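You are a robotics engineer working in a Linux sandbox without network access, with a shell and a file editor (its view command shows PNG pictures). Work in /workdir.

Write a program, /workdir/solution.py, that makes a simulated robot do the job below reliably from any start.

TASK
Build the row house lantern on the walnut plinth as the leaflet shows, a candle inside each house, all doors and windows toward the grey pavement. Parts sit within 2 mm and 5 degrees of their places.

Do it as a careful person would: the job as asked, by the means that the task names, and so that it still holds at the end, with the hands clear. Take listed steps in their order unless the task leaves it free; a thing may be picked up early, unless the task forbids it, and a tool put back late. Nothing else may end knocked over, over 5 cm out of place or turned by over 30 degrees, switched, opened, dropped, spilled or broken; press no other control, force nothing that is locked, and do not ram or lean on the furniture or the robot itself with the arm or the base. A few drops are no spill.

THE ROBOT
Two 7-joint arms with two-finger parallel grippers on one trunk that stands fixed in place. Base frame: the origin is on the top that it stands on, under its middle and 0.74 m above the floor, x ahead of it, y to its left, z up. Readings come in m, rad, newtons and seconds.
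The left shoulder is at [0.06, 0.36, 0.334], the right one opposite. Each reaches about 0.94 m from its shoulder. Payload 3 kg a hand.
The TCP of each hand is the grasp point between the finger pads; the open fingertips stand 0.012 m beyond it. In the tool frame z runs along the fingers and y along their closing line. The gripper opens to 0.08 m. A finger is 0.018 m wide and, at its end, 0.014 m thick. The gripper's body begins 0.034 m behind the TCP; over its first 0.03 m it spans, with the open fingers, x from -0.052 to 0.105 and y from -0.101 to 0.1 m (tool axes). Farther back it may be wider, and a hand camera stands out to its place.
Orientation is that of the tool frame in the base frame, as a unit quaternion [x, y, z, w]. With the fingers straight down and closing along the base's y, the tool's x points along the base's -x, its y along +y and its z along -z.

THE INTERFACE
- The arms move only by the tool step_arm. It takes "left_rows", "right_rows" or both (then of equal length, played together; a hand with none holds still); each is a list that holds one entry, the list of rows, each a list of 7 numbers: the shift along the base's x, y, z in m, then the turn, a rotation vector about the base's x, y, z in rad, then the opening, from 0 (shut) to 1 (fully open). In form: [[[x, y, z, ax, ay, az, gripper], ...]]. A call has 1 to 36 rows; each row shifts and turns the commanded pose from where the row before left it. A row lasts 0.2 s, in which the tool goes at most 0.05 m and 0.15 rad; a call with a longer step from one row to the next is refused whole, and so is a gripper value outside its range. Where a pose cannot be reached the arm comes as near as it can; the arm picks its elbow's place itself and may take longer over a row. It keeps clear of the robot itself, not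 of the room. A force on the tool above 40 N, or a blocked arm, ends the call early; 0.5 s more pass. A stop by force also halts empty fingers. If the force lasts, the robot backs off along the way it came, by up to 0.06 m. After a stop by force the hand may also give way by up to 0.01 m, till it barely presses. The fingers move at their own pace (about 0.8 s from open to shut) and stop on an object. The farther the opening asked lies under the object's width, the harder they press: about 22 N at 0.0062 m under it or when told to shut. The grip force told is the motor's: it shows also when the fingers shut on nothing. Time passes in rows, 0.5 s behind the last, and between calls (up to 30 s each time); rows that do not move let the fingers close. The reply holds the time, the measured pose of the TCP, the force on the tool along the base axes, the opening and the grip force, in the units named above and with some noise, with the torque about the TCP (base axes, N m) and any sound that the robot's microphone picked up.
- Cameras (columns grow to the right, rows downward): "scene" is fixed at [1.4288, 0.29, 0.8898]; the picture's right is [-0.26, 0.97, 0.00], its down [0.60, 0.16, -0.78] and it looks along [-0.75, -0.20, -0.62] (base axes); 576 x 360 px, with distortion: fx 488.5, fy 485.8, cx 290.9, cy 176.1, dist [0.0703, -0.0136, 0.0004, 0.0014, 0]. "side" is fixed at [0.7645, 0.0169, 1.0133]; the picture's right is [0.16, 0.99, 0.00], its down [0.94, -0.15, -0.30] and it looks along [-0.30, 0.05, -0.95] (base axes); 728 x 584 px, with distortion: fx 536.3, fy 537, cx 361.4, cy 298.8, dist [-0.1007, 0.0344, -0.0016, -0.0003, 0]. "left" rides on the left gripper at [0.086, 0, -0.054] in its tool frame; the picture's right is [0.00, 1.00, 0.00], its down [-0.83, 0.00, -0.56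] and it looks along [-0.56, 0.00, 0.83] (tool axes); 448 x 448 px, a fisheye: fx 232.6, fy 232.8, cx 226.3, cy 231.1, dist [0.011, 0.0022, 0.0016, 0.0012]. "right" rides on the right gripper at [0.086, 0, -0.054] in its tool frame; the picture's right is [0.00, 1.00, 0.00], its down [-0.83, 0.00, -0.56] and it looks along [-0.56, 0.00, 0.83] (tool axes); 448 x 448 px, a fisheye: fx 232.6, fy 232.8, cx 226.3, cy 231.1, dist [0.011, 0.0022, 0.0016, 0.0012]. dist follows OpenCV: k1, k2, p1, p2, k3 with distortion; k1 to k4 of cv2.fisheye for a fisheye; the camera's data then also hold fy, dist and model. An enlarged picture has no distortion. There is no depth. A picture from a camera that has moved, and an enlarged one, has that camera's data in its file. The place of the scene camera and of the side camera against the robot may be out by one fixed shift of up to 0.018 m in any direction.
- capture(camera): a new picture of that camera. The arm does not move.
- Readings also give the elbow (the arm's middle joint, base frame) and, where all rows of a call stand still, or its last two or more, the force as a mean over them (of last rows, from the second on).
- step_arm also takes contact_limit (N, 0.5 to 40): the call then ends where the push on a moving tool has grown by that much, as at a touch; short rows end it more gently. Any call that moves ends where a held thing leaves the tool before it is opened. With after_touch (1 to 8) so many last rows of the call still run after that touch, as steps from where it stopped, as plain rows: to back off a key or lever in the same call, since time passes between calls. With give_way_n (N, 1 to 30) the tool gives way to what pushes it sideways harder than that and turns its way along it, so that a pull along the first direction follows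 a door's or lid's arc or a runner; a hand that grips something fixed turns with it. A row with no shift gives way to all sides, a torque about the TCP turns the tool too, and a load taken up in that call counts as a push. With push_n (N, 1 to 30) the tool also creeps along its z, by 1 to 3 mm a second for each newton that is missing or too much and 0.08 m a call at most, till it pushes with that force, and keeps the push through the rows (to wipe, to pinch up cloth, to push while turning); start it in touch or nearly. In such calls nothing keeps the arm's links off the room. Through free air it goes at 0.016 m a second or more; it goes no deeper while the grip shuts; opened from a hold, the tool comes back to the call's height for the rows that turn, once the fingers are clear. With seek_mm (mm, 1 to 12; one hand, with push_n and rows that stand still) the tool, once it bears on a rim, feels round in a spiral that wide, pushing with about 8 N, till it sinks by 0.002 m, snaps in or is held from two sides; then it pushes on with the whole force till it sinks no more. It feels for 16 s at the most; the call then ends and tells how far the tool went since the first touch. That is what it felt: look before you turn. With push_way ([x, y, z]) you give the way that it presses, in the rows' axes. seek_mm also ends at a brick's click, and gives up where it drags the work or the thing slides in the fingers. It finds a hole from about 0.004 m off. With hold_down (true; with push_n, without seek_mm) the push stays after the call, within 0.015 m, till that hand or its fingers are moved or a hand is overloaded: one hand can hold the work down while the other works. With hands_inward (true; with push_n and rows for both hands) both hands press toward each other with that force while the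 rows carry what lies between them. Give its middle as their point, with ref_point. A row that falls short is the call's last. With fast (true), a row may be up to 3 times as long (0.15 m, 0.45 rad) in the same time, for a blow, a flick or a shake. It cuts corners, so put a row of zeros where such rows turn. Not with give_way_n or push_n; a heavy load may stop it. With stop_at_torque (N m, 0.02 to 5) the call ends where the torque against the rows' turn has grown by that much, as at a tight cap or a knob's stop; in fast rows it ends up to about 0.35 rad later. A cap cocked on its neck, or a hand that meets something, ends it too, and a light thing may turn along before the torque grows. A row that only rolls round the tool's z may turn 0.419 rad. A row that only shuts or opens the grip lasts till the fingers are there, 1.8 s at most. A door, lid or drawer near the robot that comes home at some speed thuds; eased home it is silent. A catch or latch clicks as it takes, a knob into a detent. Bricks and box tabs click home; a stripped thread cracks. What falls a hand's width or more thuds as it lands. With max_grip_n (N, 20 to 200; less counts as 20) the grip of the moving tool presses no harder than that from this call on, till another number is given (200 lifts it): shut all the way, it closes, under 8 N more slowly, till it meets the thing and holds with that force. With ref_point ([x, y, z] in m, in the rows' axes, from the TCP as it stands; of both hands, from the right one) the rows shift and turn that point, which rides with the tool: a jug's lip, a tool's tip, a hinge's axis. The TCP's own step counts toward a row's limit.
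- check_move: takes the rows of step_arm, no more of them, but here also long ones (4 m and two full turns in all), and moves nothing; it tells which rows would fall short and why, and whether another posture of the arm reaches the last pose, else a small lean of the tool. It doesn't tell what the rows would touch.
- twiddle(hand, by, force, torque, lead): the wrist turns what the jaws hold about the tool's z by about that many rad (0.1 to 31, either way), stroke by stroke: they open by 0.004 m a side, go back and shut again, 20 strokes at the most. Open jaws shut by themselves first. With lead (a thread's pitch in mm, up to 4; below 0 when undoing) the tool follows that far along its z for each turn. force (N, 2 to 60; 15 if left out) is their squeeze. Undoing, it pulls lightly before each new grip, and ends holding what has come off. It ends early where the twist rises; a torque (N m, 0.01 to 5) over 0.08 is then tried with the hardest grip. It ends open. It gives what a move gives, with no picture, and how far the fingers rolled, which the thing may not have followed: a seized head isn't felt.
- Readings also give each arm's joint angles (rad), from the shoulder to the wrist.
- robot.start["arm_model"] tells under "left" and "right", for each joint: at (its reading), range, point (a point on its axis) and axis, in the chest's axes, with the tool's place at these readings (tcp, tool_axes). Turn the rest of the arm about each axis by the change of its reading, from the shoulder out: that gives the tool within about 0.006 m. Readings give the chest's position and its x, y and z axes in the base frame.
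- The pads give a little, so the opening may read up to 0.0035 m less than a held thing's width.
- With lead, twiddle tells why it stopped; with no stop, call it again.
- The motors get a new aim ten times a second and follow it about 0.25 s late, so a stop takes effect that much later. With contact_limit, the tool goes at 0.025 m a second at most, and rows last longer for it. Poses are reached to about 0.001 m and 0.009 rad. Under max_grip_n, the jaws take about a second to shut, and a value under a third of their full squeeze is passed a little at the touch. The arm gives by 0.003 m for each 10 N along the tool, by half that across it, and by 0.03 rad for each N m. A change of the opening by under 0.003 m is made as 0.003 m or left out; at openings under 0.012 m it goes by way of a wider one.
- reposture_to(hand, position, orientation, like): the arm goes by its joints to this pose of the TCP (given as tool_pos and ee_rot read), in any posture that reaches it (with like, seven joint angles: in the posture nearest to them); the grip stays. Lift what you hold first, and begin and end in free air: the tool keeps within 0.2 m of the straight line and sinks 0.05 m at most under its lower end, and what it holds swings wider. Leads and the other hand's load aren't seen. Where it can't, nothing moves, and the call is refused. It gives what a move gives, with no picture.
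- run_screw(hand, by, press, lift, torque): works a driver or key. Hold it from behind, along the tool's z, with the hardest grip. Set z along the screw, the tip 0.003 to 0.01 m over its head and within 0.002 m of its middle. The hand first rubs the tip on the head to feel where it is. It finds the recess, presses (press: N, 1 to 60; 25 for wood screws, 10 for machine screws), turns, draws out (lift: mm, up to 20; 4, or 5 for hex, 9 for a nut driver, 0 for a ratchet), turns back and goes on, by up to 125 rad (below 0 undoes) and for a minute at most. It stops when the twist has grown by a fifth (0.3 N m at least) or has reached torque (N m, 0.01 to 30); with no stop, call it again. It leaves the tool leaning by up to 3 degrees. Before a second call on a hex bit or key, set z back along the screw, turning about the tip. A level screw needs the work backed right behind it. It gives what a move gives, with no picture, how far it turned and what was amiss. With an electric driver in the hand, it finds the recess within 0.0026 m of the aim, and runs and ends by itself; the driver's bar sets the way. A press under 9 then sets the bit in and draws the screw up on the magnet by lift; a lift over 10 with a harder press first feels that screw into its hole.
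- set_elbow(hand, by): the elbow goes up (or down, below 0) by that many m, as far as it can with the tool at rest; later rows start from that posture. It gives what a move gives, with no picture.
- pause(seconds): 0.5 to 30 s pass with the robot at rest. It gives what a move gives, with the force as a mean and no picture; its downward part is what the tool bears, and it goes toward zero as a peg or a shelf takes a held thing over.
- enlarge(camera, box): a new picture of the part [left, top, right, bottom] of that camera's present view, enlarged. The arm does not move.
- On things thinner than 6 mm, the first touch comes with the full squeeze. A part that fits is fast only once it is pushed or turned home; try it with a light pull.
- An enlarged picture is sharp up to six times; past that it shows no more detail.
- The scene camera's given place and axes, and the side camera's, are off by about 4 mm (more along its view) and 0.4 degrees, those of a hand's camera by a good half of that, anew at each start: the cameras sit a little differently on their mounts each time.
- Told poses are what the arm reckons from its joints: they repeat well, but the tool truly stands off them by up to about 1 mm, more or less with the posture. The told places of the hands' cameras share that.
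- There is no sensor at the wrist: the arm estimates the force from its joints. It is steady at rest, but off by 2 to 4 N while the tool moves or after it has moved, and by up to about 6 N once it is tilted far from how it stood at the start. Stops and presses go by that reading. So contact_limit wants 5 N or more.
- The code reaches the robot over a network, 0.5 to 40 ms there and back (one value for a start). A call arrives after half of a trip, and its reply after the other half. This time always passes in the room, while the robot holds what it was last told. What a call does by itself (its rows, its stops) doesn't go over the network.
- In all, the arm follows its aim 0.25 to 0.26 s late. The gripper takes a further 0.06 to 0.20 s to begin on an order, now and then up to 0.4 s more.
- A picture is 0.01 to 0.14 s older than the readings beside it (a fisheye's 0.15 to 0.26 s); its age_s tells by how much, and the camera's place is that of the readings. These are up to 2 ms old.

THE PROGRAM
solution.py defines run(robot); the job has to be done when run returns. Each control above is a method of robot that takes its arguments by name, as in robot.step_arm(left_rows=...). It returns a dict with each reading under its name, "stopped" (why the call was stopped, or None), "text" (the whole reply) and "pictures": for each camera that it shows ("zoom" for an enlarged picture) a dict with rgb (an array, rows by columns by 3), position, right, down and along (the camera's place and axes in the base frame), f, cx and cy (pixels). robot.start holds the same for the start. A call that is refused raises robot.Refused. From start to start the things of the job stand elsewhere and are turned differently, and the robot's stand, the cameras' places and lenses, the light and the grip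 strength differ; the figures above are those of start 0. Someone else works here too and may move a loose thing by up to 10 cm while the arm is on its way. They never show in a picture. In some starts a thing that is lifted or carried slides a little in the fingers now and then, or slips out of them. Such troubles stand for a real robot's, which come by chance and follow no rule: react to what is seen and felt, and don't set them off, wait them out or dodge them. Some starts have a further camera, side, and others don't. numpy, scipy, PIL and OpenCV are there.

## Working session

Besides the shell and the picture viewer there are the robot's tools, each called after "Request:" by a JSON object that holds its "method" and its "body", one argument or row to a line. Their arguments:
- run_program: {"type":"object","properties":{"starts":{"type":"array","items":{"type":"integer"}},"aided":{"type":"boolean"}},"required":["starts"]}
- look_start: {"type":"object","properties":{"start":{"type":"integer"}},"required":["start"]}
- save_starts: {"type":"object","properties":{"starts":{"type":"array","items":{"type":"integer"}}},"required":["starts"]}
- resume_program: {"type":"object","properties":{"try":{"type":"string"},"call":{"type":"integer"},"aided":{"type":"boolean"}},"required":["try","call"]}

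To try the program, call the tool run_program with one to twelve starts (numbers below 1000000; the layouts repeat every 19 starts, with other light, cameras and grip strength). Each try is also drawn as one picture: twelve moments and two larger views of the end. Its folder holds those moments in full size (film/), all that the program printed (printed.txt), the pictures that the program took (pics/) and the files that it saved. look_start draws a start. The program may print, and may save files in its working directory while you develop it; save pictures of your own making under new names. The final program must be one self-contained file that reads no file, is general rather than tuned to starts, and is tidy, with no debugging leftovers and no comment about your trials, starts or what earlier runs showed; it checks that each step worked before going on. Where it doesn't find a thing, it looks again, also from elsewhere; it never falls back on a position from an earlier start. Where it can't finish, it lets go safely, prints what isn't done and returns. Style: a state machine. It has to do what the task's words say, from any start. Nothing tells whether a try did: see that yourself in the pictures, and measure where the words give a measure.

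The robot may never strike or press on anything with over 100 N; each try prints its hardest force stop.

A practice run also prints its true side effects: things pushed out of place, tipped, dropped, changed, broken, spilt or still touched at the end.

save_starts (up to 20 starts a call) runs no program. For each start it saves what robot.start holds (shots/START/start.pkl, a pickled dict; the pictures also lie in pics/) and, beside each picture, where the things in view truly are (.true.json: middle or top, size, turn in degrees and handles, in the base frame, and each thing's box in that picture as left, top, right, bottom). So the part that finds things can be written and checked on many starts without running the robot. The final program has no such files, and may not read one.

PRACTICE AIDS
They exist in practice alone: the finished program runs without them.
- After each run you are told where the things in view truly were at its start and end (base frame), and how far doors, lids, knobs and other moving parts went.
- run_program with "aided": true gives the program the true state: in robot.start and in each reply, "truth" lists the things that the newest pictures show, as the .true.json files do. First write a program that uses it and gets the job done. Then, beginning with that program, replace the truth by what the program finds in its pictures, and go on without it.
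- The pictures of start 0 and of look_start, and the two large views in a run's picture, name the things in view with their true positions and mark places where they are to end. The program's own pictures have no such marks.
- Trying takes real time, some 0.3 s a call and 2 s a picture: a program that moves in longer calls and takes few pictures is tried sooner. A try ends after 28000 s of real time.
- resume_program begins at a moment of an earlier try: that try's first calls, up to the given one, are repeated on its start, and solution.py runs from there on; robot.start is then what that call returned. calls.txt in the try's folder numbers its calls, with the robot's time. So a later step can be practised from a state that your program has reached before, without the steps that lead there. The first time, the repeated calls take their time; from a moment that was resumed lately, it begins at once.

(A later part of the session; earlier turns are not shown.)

View /tmp/a.png

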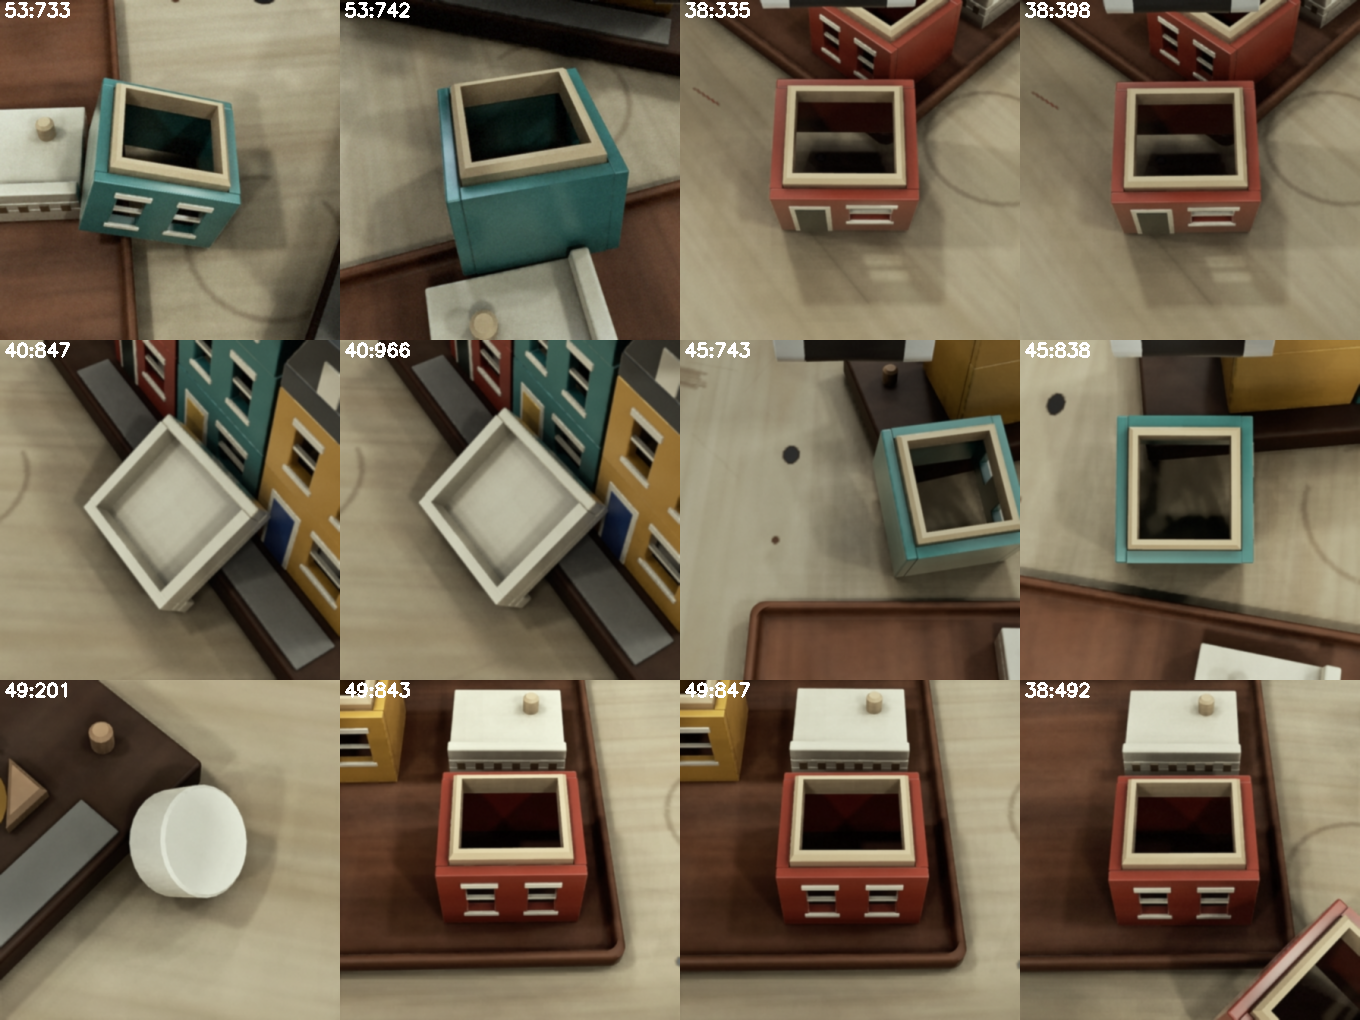

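```bash
cd /workdir/dev; wc -l src/*.py; cat src/p0_head.py src/p1_mesh.py
```

```text
   92 src/p0_head.py
  141 src/p1_mesh.py
  150 src/p2_kit.py
   82 src/p3_world.py
  257 src/p4_arm.py
  398 src/p5_see.py
  136 src/p6_find.py
  206 src/p7_plan.py
  570 src/p8_job.py
 2032 total
"""Builds the row house lantern on its plinth.

The hand cameras find every thing by fitting a model of its edges and colours to
enlarged pictures.  A planner tests each grip against models of the arms and of all
that stands on the table.  A state machine takes the parts in the leaflet's order:
locate, plan, grasp, carry, seat, verify.
"""
import heapq
import itertools
from collections import Counter
from dataclasses import dataclass
from enum import Enum, auto
from functools import cached_property, lru_cache

import cv2
import numpy as np
from scipy.linalg import block_diag
from scipy.spatial.transform import Rotation

MM = 1e-3
DEG = np.pi / 180
X, Y, Z = np.eye(3)


# ---------------------------------------------------------------- poses

def turn(vector):
    """The rotation matrix of a rotation vector."""
    return cv2.Rodrigues(np.asarray(vector, float))[0]


def turn_between(start, end):
    """The rotation vector that takes one rotation matrix to another."""
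    return Rotation.from_matrix(end @ start.T).as_rotvec()


def pose(position=(0, 0, 0), rotation=np.eye(3)):
    result = np.eye(4)
    result[:3, :3], result[:3, 3] = rotation, position
    return result


def inverse(frame):
    return pose(-frame[:3, :3].T @ frame[:3, 3], frame[:3, :3].T)


def carry(frame, points):
    """Points given in a frame, as seen from that frame's parent."""
    return points @ frame[:3, :3].T + frame[:3, 3]


def shifted(frame, shift):
    return pose(frame[:3, 3] + shift, frame[:3, :3])


def nudged(frame, step, pivot):
    """A frame shifted by step[:3] and turned by step[3:] about a pivot."""
    rotation = turn(step[3:])
    return pose(pivot + step[:3] + rotation @ (frame[:3, 3] - pivot), rotation @ frame[:3, :3])


def heading(frame):
    return np.arctan2(frame[1, 0] - frame[0, 1], frame[0, 0] + frame[1, 1])


def level(azimuth):
    return np.array([np.cos(azimuth), np.sin(azimuth), 0])


def levelled(frame):
    return pose(frame[:3, 3], turn(heading(frame) * Z))


def lean(frame):
    """The angle between a frame's z and the vertical."""
    return np.arccos(np.clip(frame[2, 2], -1, 1))


def wrapped(angle):
    return (angle + np.pi) % (2 * np.pi) - np.pi


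def length(vectors):
    return np.linalg.norm(vectors, axis=-1)


def unit(vectors):
    return vectors / (length(vectors)[..., None] + 1e-15)


def dots(first, second):
    return np.einsum('...i,...i', first, second)
# ---------------------------------------------------------------- shapes

def loft(rings, paints):
    """A solid through anticlockwise rings (mm), closed at both ends.

    paints names the colour of each band between two rings, or of all; '-' is no set colour.
    """
    rings = np.array(rings, float) * MM
    paints = paints.split()
    return rings, paints * (len(rings) - 1) if len(paints) == 1 else paints


def boxy(profile, paints, x=0.0, y=0.0):
    """A loft of rectangles, each given as half width, half depth and height."""
    return loft([[(x + i * a, y + j * b, z) for i, j in ((1, -1), (1, 1), (-1, 1), (-1, -1))]
                 for a, b, z in profile], paints)


def block(xs, ys, zs, paint='-'):
    a, b = np.ptp(xs) / 2, np.ptp(ys) / 2
    return boxy([(0, 0, zs[0]), (a, b, zs[0]), (a, b, zs[1]), (0, 0, zs[1])], paint, np.mean(xs), np.mean(ys))


def circle(radius, sides):
    angles = np.arange(sides) * 2 * np.pi / sides
    return 2 * radius / (1 + np.cos(np.pi / sides)) * np.stack([np.cos(angles), np.sin(angles)], 1)


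def lathed(profile, paints, x=0.0, y=0.0, sides=24):
    """A loft of circles, each given as radius and height."""
    return loft([[(x + a, y + b, z) for a, b in circle(r, sides)] for r, z in profile], paints)


def patch(outline, paint):
    """A flat patch of paint that shows on the side from which its outline runs anticlockwise."""
    middle = [np.mean(outline, 0)] * len(outline)
    return loft([middle, outline, middle], '- ' + paint)


def prisms_of(rings):
    """Upright prisms that enclose a loft: centre, half sizes and the radius of the corners."""
    for lower, upper in zip(rings, rings[1:]):
        rise = upper[:, 2].min() - lower[:, 2].max()
        if rise < 1 * MM:
            continue
        steps = 1 + int(np.abs(upper - lower)[:, :2].max() / (7 * MM))
        for step in range(steps):
            points = np.concatenate([lower + (upper - lower) * (step + k) / steps for k in (0, 1)])
            half = np.ptp(points, axis=0) / 2
            yield [*(points.min(0) + half), *half, half[:2].min() if len(lower) > 4 else 0]


class Shape:
    """The faces, edges, colours and bulk of a thing.  Its origin is the middle of its foot."""

    def __init__(self, lofts, spacing=2 * MM, bulk=None):
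        self.lofts, quads, paints, edges = lofts, [], [], []
        for rings, bands in lofts:
            sides = rings.shape[1]
            after = np.roll(rings, -1, axis=1)
            quads.append(np.stack([rings[:-1], after[:-1], after[1:], rings[1:]], 2).reshape(-1, 4, 3))
            face = len(paints) + np.arange(len(bands) * sides).reshape(-1, sides)
            paints += [paint for paint in bands for _ in range(sides)]
            for i, j in itertools.product(range(len(bands)), range(sides)):
                edges.append((rings[i, j], rings[i + 1, j], face[i, j], face[i, j - 1]))
                if i:
                    edges.append((rings[i, j], after[i, j], face[i, j], face[i - 1, j]))
        self.quads = np.concatenate(quads)
        self.paints = np.array(paints)
        areas = np.cross(self.quads[:, 2] - self.quads[:, 0], self.quads[:, 3] - self.quads[:, 1]) / 2
        self.normals, self.areas = unit(areas), length(areas)
        self.vertices = np.unique(self.quads.reshape(-1, 3).round(6), axis=0)
        self.prisms = np.array([prism for rings, _ in bulk or lofts for prism in prisms_of(rings)])
        low, high = (self.prisms[:, :3] - self.prisms[:, 3:6]).min(0), (self.prisms[:, :3] + self.prisms[:, 3:6]).max(0)
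        self.centre, self.half = (high + low) / 2, (high - low) / 2
        self.radius = length(self.half)
        self.sample_edges(edges, spacing)
        self.sample_faces(2 * spacing)
        self.hull = np.concatenate([self.edge_points, self.skin])

    def sample_edges(self, edges, spacing):
        starts, ends, first, second = (np.array(column) for column in zip(*edges))
        bend = dots(self.normals[first], self.normals[second])
        spans = length(ends - starts)
        counts = ((bend < 0.9999) & (spans > 0.7 * MM)) * np.maximum(1, np.round(spans / spacing)).astype(int)
        edge = np.repeat(np.arange(len(counts)), counts)
        share = (np.concatenate([np.arange(n) for n in counts]) + 0.5) / counts[edge]
        self.edge_points = starts[edge] + share[:, None] * (ends - starts)[edge]
        self.edge_ways = unit(ends - starts)[edge]
        self.edge_spans = spans[edge] / counts[edge]
        self.edge_faces = np.stack([first, second], 1)[edge]
        self.edge_creased = (bend < np.cos(40 * DEG))[edge]

    def sample_faces(self, spacing):
        count = int(self.areas.sum() / spacing ** 2)
        steps = np.arange(count) + 0.5
        self.skin_faces = np.searchsorted(np.cumsum(self.areas), steps / count * self.areas.sum())
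        u, v = (0.1 + 0.8 * (steps * ratio % 1)[:, None] for ratio in (0.7548777, 0.5698403))
        a, b, c, d = self.quads[self.skin_faces].transpose(1, 0, 2)
        self.skin = (a + u * (b - a)) * (1 - v) + (d + u * (c - d)) * v

    def facing(self, eye):
        return dots(self.normals, eye - self.quads[:, 0]) > 1e-9

    def hides(self, eye, points):
        """Which points lie behind one of the faces, as seen from an eye."""
        front = self.facing(eye)
        corners, normals, rays = self.quads[front] - eye, self.normals[front], points - eye
        behind = rays @ normals.T < dots(normals, corners[:, 0]) - 0.05 * MM
        for fence in np.cross(corners, np.roll(corners, -1, axis=1)).transpose(1, 2, 0):
            behind &= rays @ fence <= 1e-16
        return behind.any(1)

    def edges_seen(self, eye):
        """The edge samples that show from an eye, as outline or as crease."""
        fronts = self.facing(eye)[self.edge_faces].sum(1)
        index = np.flatnonzero((fronts == 1) | (fronts == 2) & self.edge_creased)
        return index[~self.hides(eye, self.edge_points[index])]

    def skin_seen(self, eye):
        """The painted samples that show from an eye, and how squarely they face it."""
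        slant = dots(self.normals[self.skin_faces], unit(eye - self.skin))
        index = np.flatnonzero((slant > 0.15) & (self.paints[self.skin_faces] != '-'))
        index = index[~self.hides(eye, self.skin[index])]
        return index, slant[index]

    def crossed(self, eye, points):
        """Which lines of sight from an eye pass through the bulk on the way to their points."""
        rays = (points - eye)[:, None] + 1e-12
        centres, halves = self.prisms[:, :3] - eye, self.prisms[:, 3:6] - 0.5 * MM
        first, second = (centres - halves) / rays, (centres + halves) / rays
        enter, leave = np.minimum(first, second).max(2), np.maximum(first, second).min(2)
        return ((enter < leave) & (enter < 1) & (leave > 0)).any(1)

    def distance(self, points):
        """How far points lie outside the bulk; negative inside."""
        corner = self.prisms[:, 6]
        beyond = np.abs(points[:, None] - self.prisms[:, :3]) - self.prisms[:, 3:6]
        x, y, z = beyond[..., 0] + corner, beyond[..., 1] + corner, beyond[..., 2]
        flat = np.hypot(np.maximum(x, 0), np.maximum(y, 0)) + np.minimum(np.maximum(x, y), 0) - corner
        return (np.hypot(np.maximum(flat, 0), np.maximum(z, 0)) + np.minimum(np.maximum(flat, z), 0)).min(1)
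```

```bash
cd /workdir/dev; cat src/p2_kit.py src/p3_world.py
```

```text
# ---------------------------------------------------------------- the kit (sizes in mm)

WIDTH, DEPTH = 28, 26
GROUND_HEIGHT, UPPER_HEIGHT = 42, 36
SLAB, PITCH, ROW, DISC = 16, 58.5, 5, 0.4
TREE_PEGS = ((-108, -15, SLAB), (108, -15, SLAB))
FLAT_PEG, MANSARD_PEG = (12, 10, 14), (-8, 12, 27)
TRAY_FLOOR = 5


def facade(x, half, low, high, paint, out=0.3):
    corners = ((-half, low), (half, low), (half, high), (-half, high))
    return patch([(x + a, -DEPTH - out, z) for a, z in corners], paint)


def window(x, half, low, high):
    return [facade(x, half, low + 1, high - 0.5, '-', 0.2),
            facade(x, half + 1.7, low - 2, low + 0.3, 'white', 0.6),
            facade(x, half + 1.7, high, high + 3, 'white', 0.5)]


def peg(x, y, z):
    return lathed([(0, z), (4, z), (4, z + 7.8), (2.8, z + 9), (0, z + 9)], 'pale', x, y, 16)


def storey(paint, height, front):
    top = height + 5
    return Shape([boxy([(24, 22, 0), (WIDTH, DEPTH, 0), (WIDTH, DEPTH, height), (23.1, 21.1, height),
                  (23.1, 21.1, top - 1.3), (21.8, 19.8, top), (19.3, 17.3, top), (19.3, 17.3, height - 4),
                  (24, 22, height - 4), (24, 22, 0)],
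                 f'{paint} {paint} {paint} pale pale pale - - -')] + front)


def ground_floor(paint):
    door = [facade(-13.3, 8, 0.5, 34, 'white'), facade(-13.3, 6, 1, 31, '-', 0.5)]
    return storey(paint, GROUND_HEIGHT, door + window(10.6, 8.2, 14, 33))


def upper_floor(paint):
    return storey(paint, UPPER_HEIGHT, window(-12, 5.4, 9, 28) + window(12, 5.4, 9, 28))


def roof(profile, paint):
    return boxy([(0, 0, 8), (24, 22, 8), (24, 22, 0), (WIDTH, DEPTH, 0)] + profile,
                '- - ' + f'{paint} ' * (len(profile) + 1))


def gable_roof():
    return Shape([roof([(WIDTH, DEPTH, 9), (0.2, DEPTH, 35), (0, 0, 35)], 'navy'),
                  patch([(x, -DEPTH - 0.4, 16.4 + z) for x, z in circle(5, 16)], 'white')])


def flat_roof():
    return Shape([roof([(WIDTH, DEPTH, 14), (0, 0, 14)], 'white'), peg(*FLAT_PEG),
                  block((-WIDTH, WIDTH), (-DEPTH, -20), (14, 20), 'white')])


def mansard_roof():
    return Shape([roof([(WIDTH, DEPTH, 9), (19.2, DEPTH, 27), (0, 0, 27)], 'slate'), peg(*MANSARD_PEG),
                  facade(-9, 4.2, 10, 21, 'white', 1), facade(9, 4.2, 10, 21, 'white', 1)])


def candle():
    return Shape([lathed([(0, 0), (17.5, 0), (17.5, 16.6), (0, 16.6)], 'white'),
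                  lathed([(0, 17), (1.5, 17), (4, 22), (0.8, 31.5), (0, 31.5)], 'yellow', sides=12)])


def chimney_pot():
    return Shape([lathed([(4.5, 0), (7, 0), (7, 18), (8, 18), (8, 22), (4.5, 22), (4.5, 0)],
                         'clay clay clay clay clay -', sides=20)], 1.5 * MM)


def tree():
    return Shape([lathed([(0, 0), (12, 0), (12, 14), (4, 14), (4, 26), (6.5, 26), (13, 33), (13, 48), (3, 64), (0, 64)],
                         '- - - - green green green green green', sides=20)])


def wedge(x, i, j):
    """One of the four corners of the socket at x."""
    def ring(inset, z):
        a, b, leg = 23.1 - inset, 21.1 - inset, 18 - 3.4 * inset
        return [(x + i * u, ROW + j * v, z) for u, v in ((a, b), (a - leg, b), (a, b - leg))][::i * j]
    rings = [ring(0, SLAB), ring(0, SLAB + 3.8), ring(1.2, SLAB + 5)]
    return loft([[np.mean(rings[0], 0)] * 3, *rings, [np.mean(rings[-1], 0)] * 3], 'pale')


def plinth():
    rounding = [(1.4, 0), (0.3, 0.5), (0, 1.6), (0, SLAB - 1.6), (0.3, SLAB - 0.5), (1.4, SLAB)]
    lofts = [boxy([(0, 0, 0), *((125 - inset, 45 - inset, z) for inset, z in rounding), (0, 0, SLAB)], 'walnut'),
             block((-87.3, 87.3), (-42.2, -25.2), (SLAB, SLAB + 1.3), 'grey')]
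    for x in (-PITCH, 0, PITCH):
        lofts.append(patch([(x + a, ROW + b, SLAB + DISC) for a, b in circle(17.5, 24)], 'yellow'))
        lofts += [wedge(x, i, j) for i in (-1, 1) for j in (-1, 1)]
    return Shape(lofts + [peg(*where) for where in TREE_PEGS], 3 * MM)


def tray():
    """The outside of a tray, and its floor and rims as its bulk."""
    a, b, height = 126, 123, 12
    rims = [block((-a - 1, a + 1), side * np.array([b - 8, b + 1]), (0, height)) for side in (-1, 1)]
    rims += [block(side * np.array([a - 8, a + 1]), (-b - 1, b + 1), (0, height)) for side in (-1, 1)]
    return Shape([block((-a, a), (-b, b), (0, height - 1), 'wood')], 8 * MM,
                 rims + [block((-a, a), (-b, b), (0, TRAY_FLOOR))])


def leaflet():
    """The leaflet's face with its dark view from above, and the board with its stand as its bulk."""
    sheet, panel = (patch([(xs[i], y, zs[j]) for i, j in ((0, 0), (1, 0), (1, 1), (0, 1))], paint)
                    for xs, y, zs, paint in (((-211, 211), 0, (0, 305), 'white'), ((11, 191), -0.5, (13, 77), '-')))
    return Shape([sheet, panel], 10 * MM, [block((-213, 213), (-1, 40), (0, 308)), block((-213, 213), (0, 130), (0, 120))])


def holds(height, shifts=(), heights=(), across=None):
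    """Where the pads may lie, the best first: closing axis (y is 1), shift along the face, height."""
    along = [(0, height)] + [(0, z) for z in heights] + [(s * x, height) for x in shifts for s in (-1, 1)]
    crosswise = [] if across is None else [(0, x, z - height + across) for x, z in along]
    return [(1, x, z) for x, z in along] + crosswise


class Kind:
    """A sort of thing.

    paint is the colour that picks it out, pads says where it may be held, and a spun one is round.
    rests are the turns in which it can lie on a table, the right one first.
    """

    def __init__(self, name, shape, paint, pads=(), rests=((X, 0),), spun=False, width=2 * DEPTH):
        self.name, self.shape, self.paint, self.pads, self.spun = name, shape, paint, pads, spun
        self.rests = [turn(axis * angle * DEG) for axis, angle in rests]
        self.widths = 2 * WIDTH * MM, width * MM


def box_rests(sideways, *more):
    return (X, 0), (Y, sideways), (Y, -sideways), (X, 90), (X, -90), *more


COLOURS = ('red', 'teal', 'yellow')
GROUND = {paint: Kind(f'{paint} ground floor', ground_floor(paint), paint,
                      holds(33, (11, 19), (37, 22, 10), 33), box_rests(90, (X, 180))) for paint in COLOURS}
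UPPER = {paint: Kind(f'{paint} upper floor', upper_floor(paint), paint,
                     holds(27, (11, 19), (31, 18, 10), 27), box_rests(90, (X, 180))) for paint in COLOURS}
GABLE = Kind('gable roof', gable_roof(), 'navy', holds(15, (9,), (18, 21), 12), box_rests(137))
FLAT = Kind('flat roof', flat_roof(), 'white', holds(12.5, (11, 19), (15, 17.5, 7), 12.5), box_rests(90, (X, 175)))
MANSARD = Kind('mansard roof', mansard_roof(), 'slate', holds(17, (10,), (20, 23), 12), box_rests(116, (X, 167)))
CANDLE = Kind('candle', candle(), 'white', holds(17, (), (19.5, 8)), ((Y, 0), (Y, 90), (Y, 139)), True, 35)
CHIMNEY = Kind('chimney pot', chimney_pot(), 'clay', holds(17, (7,), (21, 13, 6)), ((Y, 0), (Y, 87), (Y, 180)), True, 16)
TREE = Kind('tree', tree(), 'green', holds(42, (4,), (47, 36)), ((Y, 0), (Y, 88)), True, 26)
PLINTH = Kind('plinth', plinth(), 'walnut')
TRAY = Kind('tray', tray(), 'wood')
LEAFLET = Kind('leaflet', leaflet(), 'white', rests=((X, -30),))
# ---------------------------------------------------------------- things and the room that they take

@dataclass(eq=False)
class Thing:
    """A shape at a pose in the base frame."""
    shape: Shape
    frame: np.ndarray
    kind: Kind = None

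    @property
    def centre(self):
        return carry(self.frame, self.shape.centre)

    def at(self, frame):
        return Thing(self.shape, frame, self.kind)

    def distance(self, points, reach):
        """How far points lie from the thing, or the reach where they lie farther."""
        local = carry(inverse(self.frame), points)
        result = np.zeros(len(points)) + reach
        near = (np.abs(local - self.shape.centre) - self.shape.half).max(1) < reach
        if near.any():
            result[near] = np.minimum(result[near], self.shape.distance(local[near]))
        return result

    def hides(self, eye, points):
        rays, towards = unit(points - eye), self.centre - eye
        result = length(towards - (rays @ towards)[:, None] * rays) < self.shape.radius
        if result.any():
            back = inverse(self.frame)
            result[result] = self.shape.crossed(carry(back, eye), carry(back, points[result]))
        return result


def clearance(things, points, radii=0.0, reach=20 * MM):
    """The least room between balls and things, up to a reach."""
    radii = np.zeros(len(points)) + radii
    low, high = (points - radii[:, None]).min(0), (points + radii[:, None]).max(0)
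    for thing in things:
        span = np.abs(thing.frame[:3, :3]) @ thing.shape.half + reach
        if (thing.centre + span > low).all() and (thing.centre - span < high).all():
            reach = min(reach, (thing.distance(points, radii + reach) - radii).min())
    return reach


def fixture(lofts, x=0.0, y=0.0):
    return Thing(Shape(lofts, 1.0), pose((x, y, 0)))


def column(profile, x=0.0):
    return lathed([(0, profile[0][1]), *profile, (0, profile[-1][1])], '-', x)


TABLE = fixture([block((-1500, 1500), (-1500, 1500), (-200, 0))])
MAST = fixture([column([(52, 0), (52, 64), (32, 64), (32, 113), (18, 113), (18, 900)]),
                block((-74, 77), (-30, 30), (92, 114)), column([(41, 92), (41, 130)], -74)])
PEDESTAL = column([(105, 0), (105, 140), (76, 140), (76, 260), (90, 260), (90, 760)])

FINGER = Shape([loft([[(x * a, y, z) for x, y in ((1, 0), (1, thick), (-1, thick), (-1, 0))] for a, thick, z in (
    (0, 0, -34), (10.5, 26, -34), (10.5, 26, -24), (9, 14, 1), (9, 14, 12), (0, 0, 12))], '-')], 2.5 * MM)
PALM = Shape([boxy([(0, 0, -125), (32, 102, -125), (32, 102, -85), (20, 102, -45), (18, 100, -34), (0, 0, -34)], '-'),
              block((-52, -28), (-16, 16), (-80, -43))], 6 * MM)
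CAMERA_BODY = Shape([block((78, 112), (-16, 16), (-80, -46)), block((30, 90), (-10, 10), (-100, -70))], 5 * MM)
PAD_CENTRE, WIDE_OPEN = 3.25 * MM, 80 * MM


def finger_frames(gap):
    return [pose(side * gap / 2 * Y, turn(Z * np.pi * (side < 0))) for side in (1, -1)]


def hand_points(gap):
    """Points on the hand's surface in the tool frame; those of the fingers come first."""
    return np.concatenate([carry(frame, FINGER.hull) for frame in finger_frames(gap)] + [PALM.hull, CAMERA_BODY.hull])


def hand_turn(azimuth, tilt=0.0):
    """Fingers down and camera toward an azimuth; a tilt about the closing line raises the camera."""
    return turn(azimuth * Z) @ np.diag([1.0, -1, -1]) @ turn(tilt * Y)


def hand_azimuth(frame):
    return np.arctan2(frame[0, 1], -frame[1, 1])
```

```bash
cd /workdir/dev; cat src/p5_see.py
```

```text
# ---------------------------------------------------------------- pictures

# Each paint as the logs of brightness, red over green and green over blue, in a light
# that makes the table TABLE_COLOUR: three means, then three spreads.
TABLE_COLOUR = np.array([176.0, 166.0, 136.0])
PAINTS = {
    'table': (5.05, 0.06, 0.19, 0.18, 0.018, 0.024),
    'floor': (4.8, 0.07, 0.13, 0.15, 0.02, 0.025),
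    'wood': (4.15, 0.35, 0.28, 0.4, 0.05, 0.05),
    'walnut': (3.95, 0.23, 0.23, 0.3, 0.05, 0.06),
    'white': (5.25, 0.0, 0.07, 0.3, 0.022, 0.033),
    'pale': (5.05, 0.12, 0.23, 0.25, 0.04, 0.05),
    'grey': (4.84, 0.0, 0.08, 0.15, 0.02, 0.03),
    'red': (4.1, 0.78, 0.25, 0.55, 0.18, 0.11),
    'teal': (4.25, -0.4, 0.08, 0.45, 0.14, 0.05),
    'yellow': (4.7, 0.22, 0.68, 0.4, 0.06, 0.16),
    'navy': (4.4, -0.09, -0.16, 0.3, 0.04, 0.06),
    'slate': (4.2, -0.03, 0.04, 0.45, 0.03, 0.04),
    'clay': (4.6, 0.53, 0.33, 0.35, 0.07, 0.06),
    'green': (4.3, -0.3, 0.53, 0.28, 0.08, 0.09),
}
BACKGROUND = ('table', 'wood', 'walnut', 'floor')
CAMERA_SLOPE = 34 * DEG


def sample(image, pixels):
    pixels = np.asarray(pixels, np.float32)
    return cv2.remap(image, pixels.reshape(len(pixels), -1, 2), None, cv2.INTER_LINEAR).reshape(
        pixels.shape[:-1] + image.shape[2:])


def camera_frame(data):
    axes = np.stack([data['right'], data['down'], data['along']], 1)
    return pose(data['position'], Rotation.from_matrix(axes).as_matrix())


class Picture:
    """An enlarged picture from a hand camera, with the maps that are worked out from it."""

    def __init__(self, camera, data):
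        self.camera, self.told, self.rgb = camera, camera_frame(data), data['rgb']
        self.focus, self.middle = data['f'], np.array([data['cx'], data['cy']]) - 0.5
        arm = camera.arm
        self.tool = arm.tool
        self.hand = [Thing(FINGER, arm.tool @ frame) for frame in finger_frames(arm.gap)] + [Thing(PALM, arm.tool)]
        self.load = [arm.load.at(arm.tool @ arm.load.frame)] if arm.load else []

    @property
    def frame(self):
        return self.told @ self.camera.error

    @property
    def eye(self):
        return self.frame[:3, 3]

    def project(self, points):
        """The pixels of points, and their depths."""
        local = carry(inverse(self.frame), points)
        depths = np.maximum(local[..., 2], MM)
        return local[..., :2] * (self.focus / depths)[..., None] + self.middle, depths

    def frames(self, points, border=4):
        pixels = self.project(points)[0]
        return ((pixels > border) & (pixels < np.array(self.rgb.shape[1::-1]) - 1 - border)).all(-1)

    def unhidden(self, points, covers):
        result, eye = np.ones(len(points), bool), self.eye
        for thing in self.hand + self.load + covers:
            result[result] = ~thing.hides(eye, points[result])
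        return result

    def shows(self, points, covers):
        result = self.frames(points)
        result[result] = self.unhidden(points[result], covers)
        return result

    def grain(self, point):
        """The size of a pixel at a point."""
        return self.project(point)[1] / self.focus

    @property
    def balanced(self):
        return cv2.GaussianBlur((self.rgb * self.camera.gains).astype(np.float32), (0, 0), 0.8)

    @cached_property
    def tone(self):
        return np.sqrt(self.balanced + 10)

    @cached_property
    def colours(self):
        red, green, blue = cv2.split(np.log(self.balanced + 8))
        return np.stack([(red + green + blue) / 3, red - green, green - blue])

    def likelihood(self, paint):
        mean, spread = np.float32(PAINTS[paint]).reshape(2, 3, 1, 1)
        return (1 + (((self.colours - mean) / spread) ** 2).sum(0) / 10) ** -6.5 / spread.prod()

    @cached_property
    def background(self):
        return 4 + sum(self.likelihood(paint) for paint in BACKGROUND)

    @lru_cache(24)
    def painted(self, paint):
        """For each pixel, the odds (0 to 1) that it shows a paint and not the background."""
        own = self.likelihood(paint)
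        return own / (self.background + own * (paint not in BACKGROUND))

    @cached_property
    def thin_edges(self):
        """At each edge pixel, a vector at twice the angle of the edge's normal."""
        across, down = (cv2.Sobel(self.tone, cv2.CV_32F, k, 1 - k) / 8 for k in (1, 0))
        xx, xy, yy = dots(across, across), dots(across, down), dots(down, down)
        angle, strength = np.arctan2(2 * xy, xx - yy), np.hypot(2 * xy, xx - yy)
        grid = np.indices(strength.shape)[::-1].transpose(1, 2, 0)
        step = np.stack([np.cos(angle / 2), np.sin(angle / 2)], -1)
        crest = (strength >= sample(strength, grid + step)) & (strength > sample(strength, grid - step))
        faint = max(0.1 ** 2, 10 * np.median(strength))
        weight = crest * strength / (strength + faint)
        return np.float32(np.stack([weight * np.cos(angle), weight * np.sin(angle)], -1))

    @lru_cache(24)
    def edges(self, grade):
        """The thin edges, spread over some pixels with their height kept; two grades double the spread."""
        blur = 2 ** (grade / 2)
        return cv2.GaussianBlur(self.thin_edges, (0, 0), blur) * np.float32(2.5 * blur)


class Camera:
    """A hand's camera.  error corrects its told place, gains its colours."""

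    def __init__(self, arm):
        data = arm.robot.start['pictures'][arm.name]
        self.arm, self.focus, self.middle = arm, data['f'], np.array([data['cx'], data['cy']])
        self.size = np.array(data['rgb'].shape[1::-1])
        self.mount = inverse(arm.tool) @ camera_frame(data)
        self.error, self.gains, self.calibrated = np.eye(4), None, False

    def viewpoint(self, target, azimuth, slope, distance):
        """The tool's pose that shows a target from an azimuth, at a slope off the vertical."""
        rotation = hand_turn(azimuth, CAMERA_SLOPE - slope)
        camera = pose(rotation=rotation) @ self.mount
        return pose(target - distance * camera[:3, 2] - camera[:3, 3], rotation)

    def enlarge(self, direction, half):
        """A picture round a direction (angles right and down from the axis), half as wide as that angle."""
        half = np.clip(half * self.focus, self.size[0] / 12, self.size[0] / 3)
        middle = np.clip(self.middle + np.array(direction) * self.focus, half + 30, self.size - half - 30)
        box = [int(corner) for corner in (*(middle - half), *(middle + half))]
        return Picture(self, self.arm.robot.enlarge(camera=self.arm.name, box=box)['pictures']['zoom'])

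    def picture_of(self, point, radius):
        local = carry(inverse(self.arm.tool @ self.mount), point)
        return self.enlarge(unit(local[:2]) * np.arctan2(length(local[:2]), local[2]), np.arctan2(radius, length(local)))

    def balance(self, pictures, points):
        """Sets the gains from points of the table's plane, most of which are bare table."""
        colours = np.concatenate([sample(picture.rgb, picture.project(points[picture.shows(points, [])])[0])
                                  for picture in pictures]).astype(float)
        red, _, blue = colours.T
        warm = colours[(red > blue * np.percentile(red / (blue + 1), 15))]
        ranked = warm[np.argsort(warm.sum(1))]
        self.gains = TABLE_COLOUR / np.median(ranked[len(ranked) // 2:], axis=0)


# ---------------------------------------------------------------- fitting shapes to pictures

@dataclass
class Outline:
    """The edge samples of a thing that a picture shows."""
    points: np.ndarray
    across: np.ndarray
    spans: np.ndarray
    normals: np.ndarray

    @classmethod
    def of(cls, thing, picture, shown, most=None):
        shape, frame = thing.shape, picture.frame
        index = shape.edges_seen(carry(inverse(thing.frame), frame[:3, 3]))
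        if most and len(index) > most:
            index = index[np.linspace(0, len(index) - 1, most).astype(int)]
        points = carry(thing.frame, shape.edge_points[index])
        keep = shown(points)
        index, points = index[keep], points[keep]
        across = np.cross(unit(points - frame[:3, 3]), shape.edge_ways[index] @ thing.frame[:3, :3].T)
        return cls(points, unit(across), shape.edge_spans[index] * length(across), across @ frame[:3, :2])

    def response(self, picture, blur, shifts):
        """How well each sample, at each shift, lies on an edge that runs its way: -1 to 1."""
        x, y = unit(self.normals).T
        edges = picture.edges(max(0, round(2 * np.log2(blur / picture.grain(self.points.mean(0))))))
        found = sample(edges, picture.project(self.points + shifts[:, None])[0])
        return np.clip(found[..., 0] * (x * x - y * y) + found[..., 1] * (2 * x * y), -1, 1)

    def offsets(self, picture, reach):
        """How far each sample lies from the edge near it, and the weight of that finding."""
        pixels, depths = picture.project(self.points)
        normals = unit(self.normals)
        grains = depths / picture.focus * length(self.across @ picture.frame[:3, :2])
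        reach = max(1.5, round(reach / grains.mean()))
        steps = np.arange(-reach - 1, reach + 1.1, 0.5)
        lines = pixels[:, None] + steps[:, None] * normals[:, None]
        profile = sum(sample(picture.tone, lines + side * normals[:, None, ::-1] * (-1, 1)) for side in (-2, 0, 2)) / 3
        slope = length(profile[:, 2:] - profile[:, :-2])
        before, middle, after = slope[:, :-2], slope[:, 1:-1], slope[:, 2:]
        merit = ((middle > before) & (middle >= after)) * np.sqrt(middle) * np.exp(-0.85 * (steps[2:-2] / reach) ** 2)
        best = np.arange(len(merit)), merit.argmax(1)
        before, middle, after = before[best], middle[best], after[best]
        found = steps[2:-2][best[1]] + 0.25 * (before - after) / np.minimum(before - 2 * middle + after, -1e-9)
        trust = (merit[best] > 0) * middle ** 2 / (middle ** 2 + 0.15 ** 2)
        offsets = np.where(trust > 0, found, 0) * grains
        outlying = 1 + (offsets / (0.4 * reach * grains)) ** 2
        return offsets, trust / outlying * self.spans / (2 * MM) / ((0.35 * MM) ** 2 + (0.5 * grains) ** 2)

    def leverage(self, pivot):
        """How a shift and a turn about a pivot move each sample across its edge."""
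        return np.hstack([self.across, np.cross(self.points - pivot, self.across)])


def paint_response(thing, picture, shown, shifts, most=80):
    """For each shift, how well the thing's faces show their paints (-1 to 1), or None."""
    index, slants = thing.shape.skin_seen(carry(inverse(thing.frame), picture.eye))
    index, slants = (array[::1 + len(index) // most] for array in (index, slants))
    points = carry(thing.frame, thing.shape.skin[index])
    keep = shown(points)
    points, slants, paints = points[keep], slants[keep], thing.shape.paints[thing.shape.skin_faces[index[keep]]]
    total = np.zeros(len(shifts))
    for paint in set(paints):
        pixels = picture.project(points[paints == paint] + shifts[:, None])[0]
        total += sample(2 * picture.painted(paint) - 1, pixels) @ slants[paints == paint]
    return total / (slants.sum() + 1e-9)


def unit_range(values):
    return values / (values.max() + 1e-9)


def matches(thing, frames, shifts, pictures, covers, blur, shy=0.0):
    """The thing at those of these poses and shifts that fit best, each in another place; a shy search prefers the near."""
    turns = np.array([length(turn_between(thing.frame[:3, :3], frame[:3, :3])) for frame in frames])
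    scores = -shy * len(pictures) * (unit_range(turns)[:, None] + unit_range(length(shifts)))
    for (i, frame), picture in itertools.product(enumerate(frames), pictures):
        def shown(points):
            return picture.unhidden(points, covers)
        outline = Outline.of(thing.at(frame), picture, shown, 140)
        if len(outline.points) > 10:
            scores[i] += outline.response(picture, blur, shifts) @ outline.spans / outline.spans.sum()
            scores[i] += 0.4 * paint_response(thing.at(frame), picture, shown, shifts)
    while True:
        i, j = np.unravel_index(scores.argmax(), scores.shape)
        yield thing.at(shifted(frames[i], shifts[j]))
        scores[:, length(shifts - shifts[j]) < 3.5 * blur] = -np.inf


def sweep(*search):
    return next(matches(*search))


def slack(shift, rise, tip, spin, axes=np.eye(3)):
    """How firmly a pose is known beforehand, from its spreads along and about axes."""
    spreads = np.array([*np.broadcast_to(shift, 2), rise, *np.broadcast_to(tip, 2), spin])
    both = np.kron(np.eye(2), axes)
    return both @ np.diag(spreads ** -2.0) @ both.T


STANDING = slack(10 * MM, 0.01 * MM, 0.005 * DEG, 10 * DEG)
CLOSE_UP = slack(2 * MM, 0.5 * MM, 0.02 * DEG, 2 * DEG)
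TUMBLED = slack(10 * MM, 3 * MM, 6 * DEG, 10 * DEG)
ON_TABLE = slack(10 * MM, 0.3 * MM, 0.05 * DEG, 10 * DEG)
STACKED = slack(5 * MM, 1 * MM, 0.05 * DEG, 5 * DEG)
MOUNTED = slack(2.5 * MM, 3.5 * MM, 0.2 * DEG, 0.2 * DEG)


def refine(thing, pictures, covers, firmness=STANDING, reaches=(1.5, 1.0, 0.7, 0.5)):
    """The thing, moved until its edges lie on those of the pictures."""
    moved = np.zeros(6)
    for reach in reaches:
        matrix, pull = firmness.copy(), -firmness @ moved
        for picture in pictures:
            outline = Outline.of(thing, picture, lambda points: picture.shows(points, covers))
            if len(outline.points) > 5:
                offsets, weights = outline.offsets(picture, reach * MM)
                leverage = outline.leverage(thing.centre)
                matrix += leverage.T * weights @ leverage
                pull += leverage.T * weights @ offsets
        step = np.linalg.solve(matrix, pull)
        moved += step
        thing = thing.at(nudged(thing.frame, step, thing.centre))
    return thing


@dataclass
class Fit:
    """How well pictures bear out a thing.

    seen is the length of its edges in view, edges the share of them that is there, paint the
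    share of its faces in the right colour, and evidence a sum that ranks rival readings.
    """
    thing: Thing
    seen: float = 0.0
    edges: float = 0.0
    paint: float = 0.0
    evidence: float = 0.0
    lead: float = np.inf

    @classmethod
    def of(cls, thing, pictures, covers, blur=0.6 * MM):
        fit, still = cls(thing), np.zeros((1, 3))
        for picture in pictures:
            def shown(points):
                return picture.shows(points, covers)
            outline = Outline.of(thing, picture, shown)
            if len(outline.points) > 5:
                span = outline.spans.sum()
                fit.seen += span
                fit.edges += outline.response(picture, blur, still)[0] @ outline.spans
                fit.paint += span * (1 + paint_response(thing, picture, shown, still)[0]) / 2
        fit.evidence = fit.edges - 0.35 * fit.seen
        fit.edges, fit.paint = fit.edges / (fit.seen + 1e-9), fit.paint / (fit.seen + 1e-9)
        return fit


def adjust(camera, whole, parts, pictures, covers):
    """The parts of a whole, fitted to pictures from several sides.

    With them it corrects the camera's error, and each picture's place for the arm's error there.
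    """
    first, parts = 6 + 6 * len(parts), [part.at(part.frame) for part in parts]
    firmness = block_diag(MOUNTED, ON_TABLE, *[STACKED] * (len(parts) - 1), np.eye(3 * len(pictures)) / (0.5 * MM) ** 2)

    def take(step):
        camera.error = camera.error @ pose(step[:3], turn(step[3:6]))
        for part, own in zip(parts, step[6:first].reshape(-1, 6)):
            part.frame = nudged(part.frame, own, part.centre)
        for picture, own in zip(pictures, step[first:].reshape(-1, 3)):
            picture.told = shifted(picture.told, own)
        return step

    moved = take(np.append(np.zeros(first), [whole.centre - settle(whole, [picture], covers, 8 * MM).centre
                                             for picture in pictures]))
    for reach in (2.0, 1.5, 1.0, 0.7, 0.5, 0.5):
        matrix, pull = firmness.copy(), -firmness @ moved
        for (i, picture), (k, part) in itertools.product(enumerate(pictures), enumerate(parts)):
            outline = Outline.of(part, picture, lambda points: picture.shows(points, covers + parts[:k] + parts[k + 1:]))
            if len(outline.points) > 8:
                offsets, weights = outline.offsets(picture, reach * MM)
                leverage = np.zeros((len(offsets), len(moved)))
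                leverage[:, :6] = -outline.leverage(picture.eye) @ np.kron(np.eye(2), picture.frame[:3, :3])
                leverage[:, 6 + 6 * k:12 + 6 * k] = outline.leverage(part.centre)
                leverage[:, first + 3 * i:first + 3 * i + 3] = -outline.across
                matrix += 0.3 * leverage.T * weights @ leverage
                pull += 0.3 * leverage.T * weights @ offsets
        moved += take(np.linalg.solve(matrix, pull))
    return parts


def square(reach, count, first=X, second=Y):
    """Shifts on a grid, count of them to each side of the middle."""
    steps = np.linspace(-reach, reach, 2 * count + 1)
    return (steps[:, None, None] * first + steps[:, None] * second).reshape(-1, 3)


def turned(thing, angles, axis=Z):
    """The thing's pose, turned about its middle by each of the angles."""
    return [nudged(thing.frame, np.append(np.zeros(3), angle * axis), thing.centre) for angle in angles]


def is_round(thing):
    return thing.kind.spun and abs(thing.frame[2, 2]) > 0.9


def settle(thing, pictures, covers, reach, firmness=STANDING):
    """The thing at its best fit within a reach of where it is thought to be."""
    while reach > 1.5 * MM:
        step = reach / 6
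        angles = [0] if is_round(thing) else np.arange(-1, 2) * min(2 * step / thing.shape.radius, 8 * DEG)
        thing = sweep(thing, turned(thing, angles), square(reach, 6), pictures, covers, max(0.6 * step, 0.5 * MM), 0.04)
        reach = 1.3 * step
    return refine(thing, pictures, covers, firmness)


def settle_held(thing, picture):
    """The fit of a held thing, which may have slid between the pads or, less likely, swivelled."""
    ahead, closing, along = picture.tool[:3, :3].T
    picture.load = []

    def slid(frame, play):
        guess = sweep(thing.at(frame), [frame], square(15 * MM, 8, ahead, along), [picture], [], 1.2 * MM)
        frames = turned(guess, np.linspace(-1.3, 1.3, 5) * play, closing)
        return sweep(guess, frames, square(3 * MM, 8, ahead, along), [picture], [], 0.5 * MM, 0.02), play

    def rated(guess, play):
        firmness = slack(1 * MM, 1 * MM, (0.1 * DEG, play), 0.1 * DEG, picture.tool[:3, :3])
        fit = Fit.of(refine(guess, [picture], [], firmness), [picture], [], 0.3 * MM)
        return fit.evidence - fit.seen * play / (40 * DEG), fit.thing

    guesses = [(thing, 0.1 * DEG), slid(thing.frame, 0.3 * DEG)]
    guesses += [slid(frame, 3 * DEG) for frame in turned(thing, np.arange(-4, 5) * 7 * DEG, closing)]
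    return Fit.of(max((rated(*guess) for guess in guesses), key=lambda pair: pair[0])[1], [picture], [])
```

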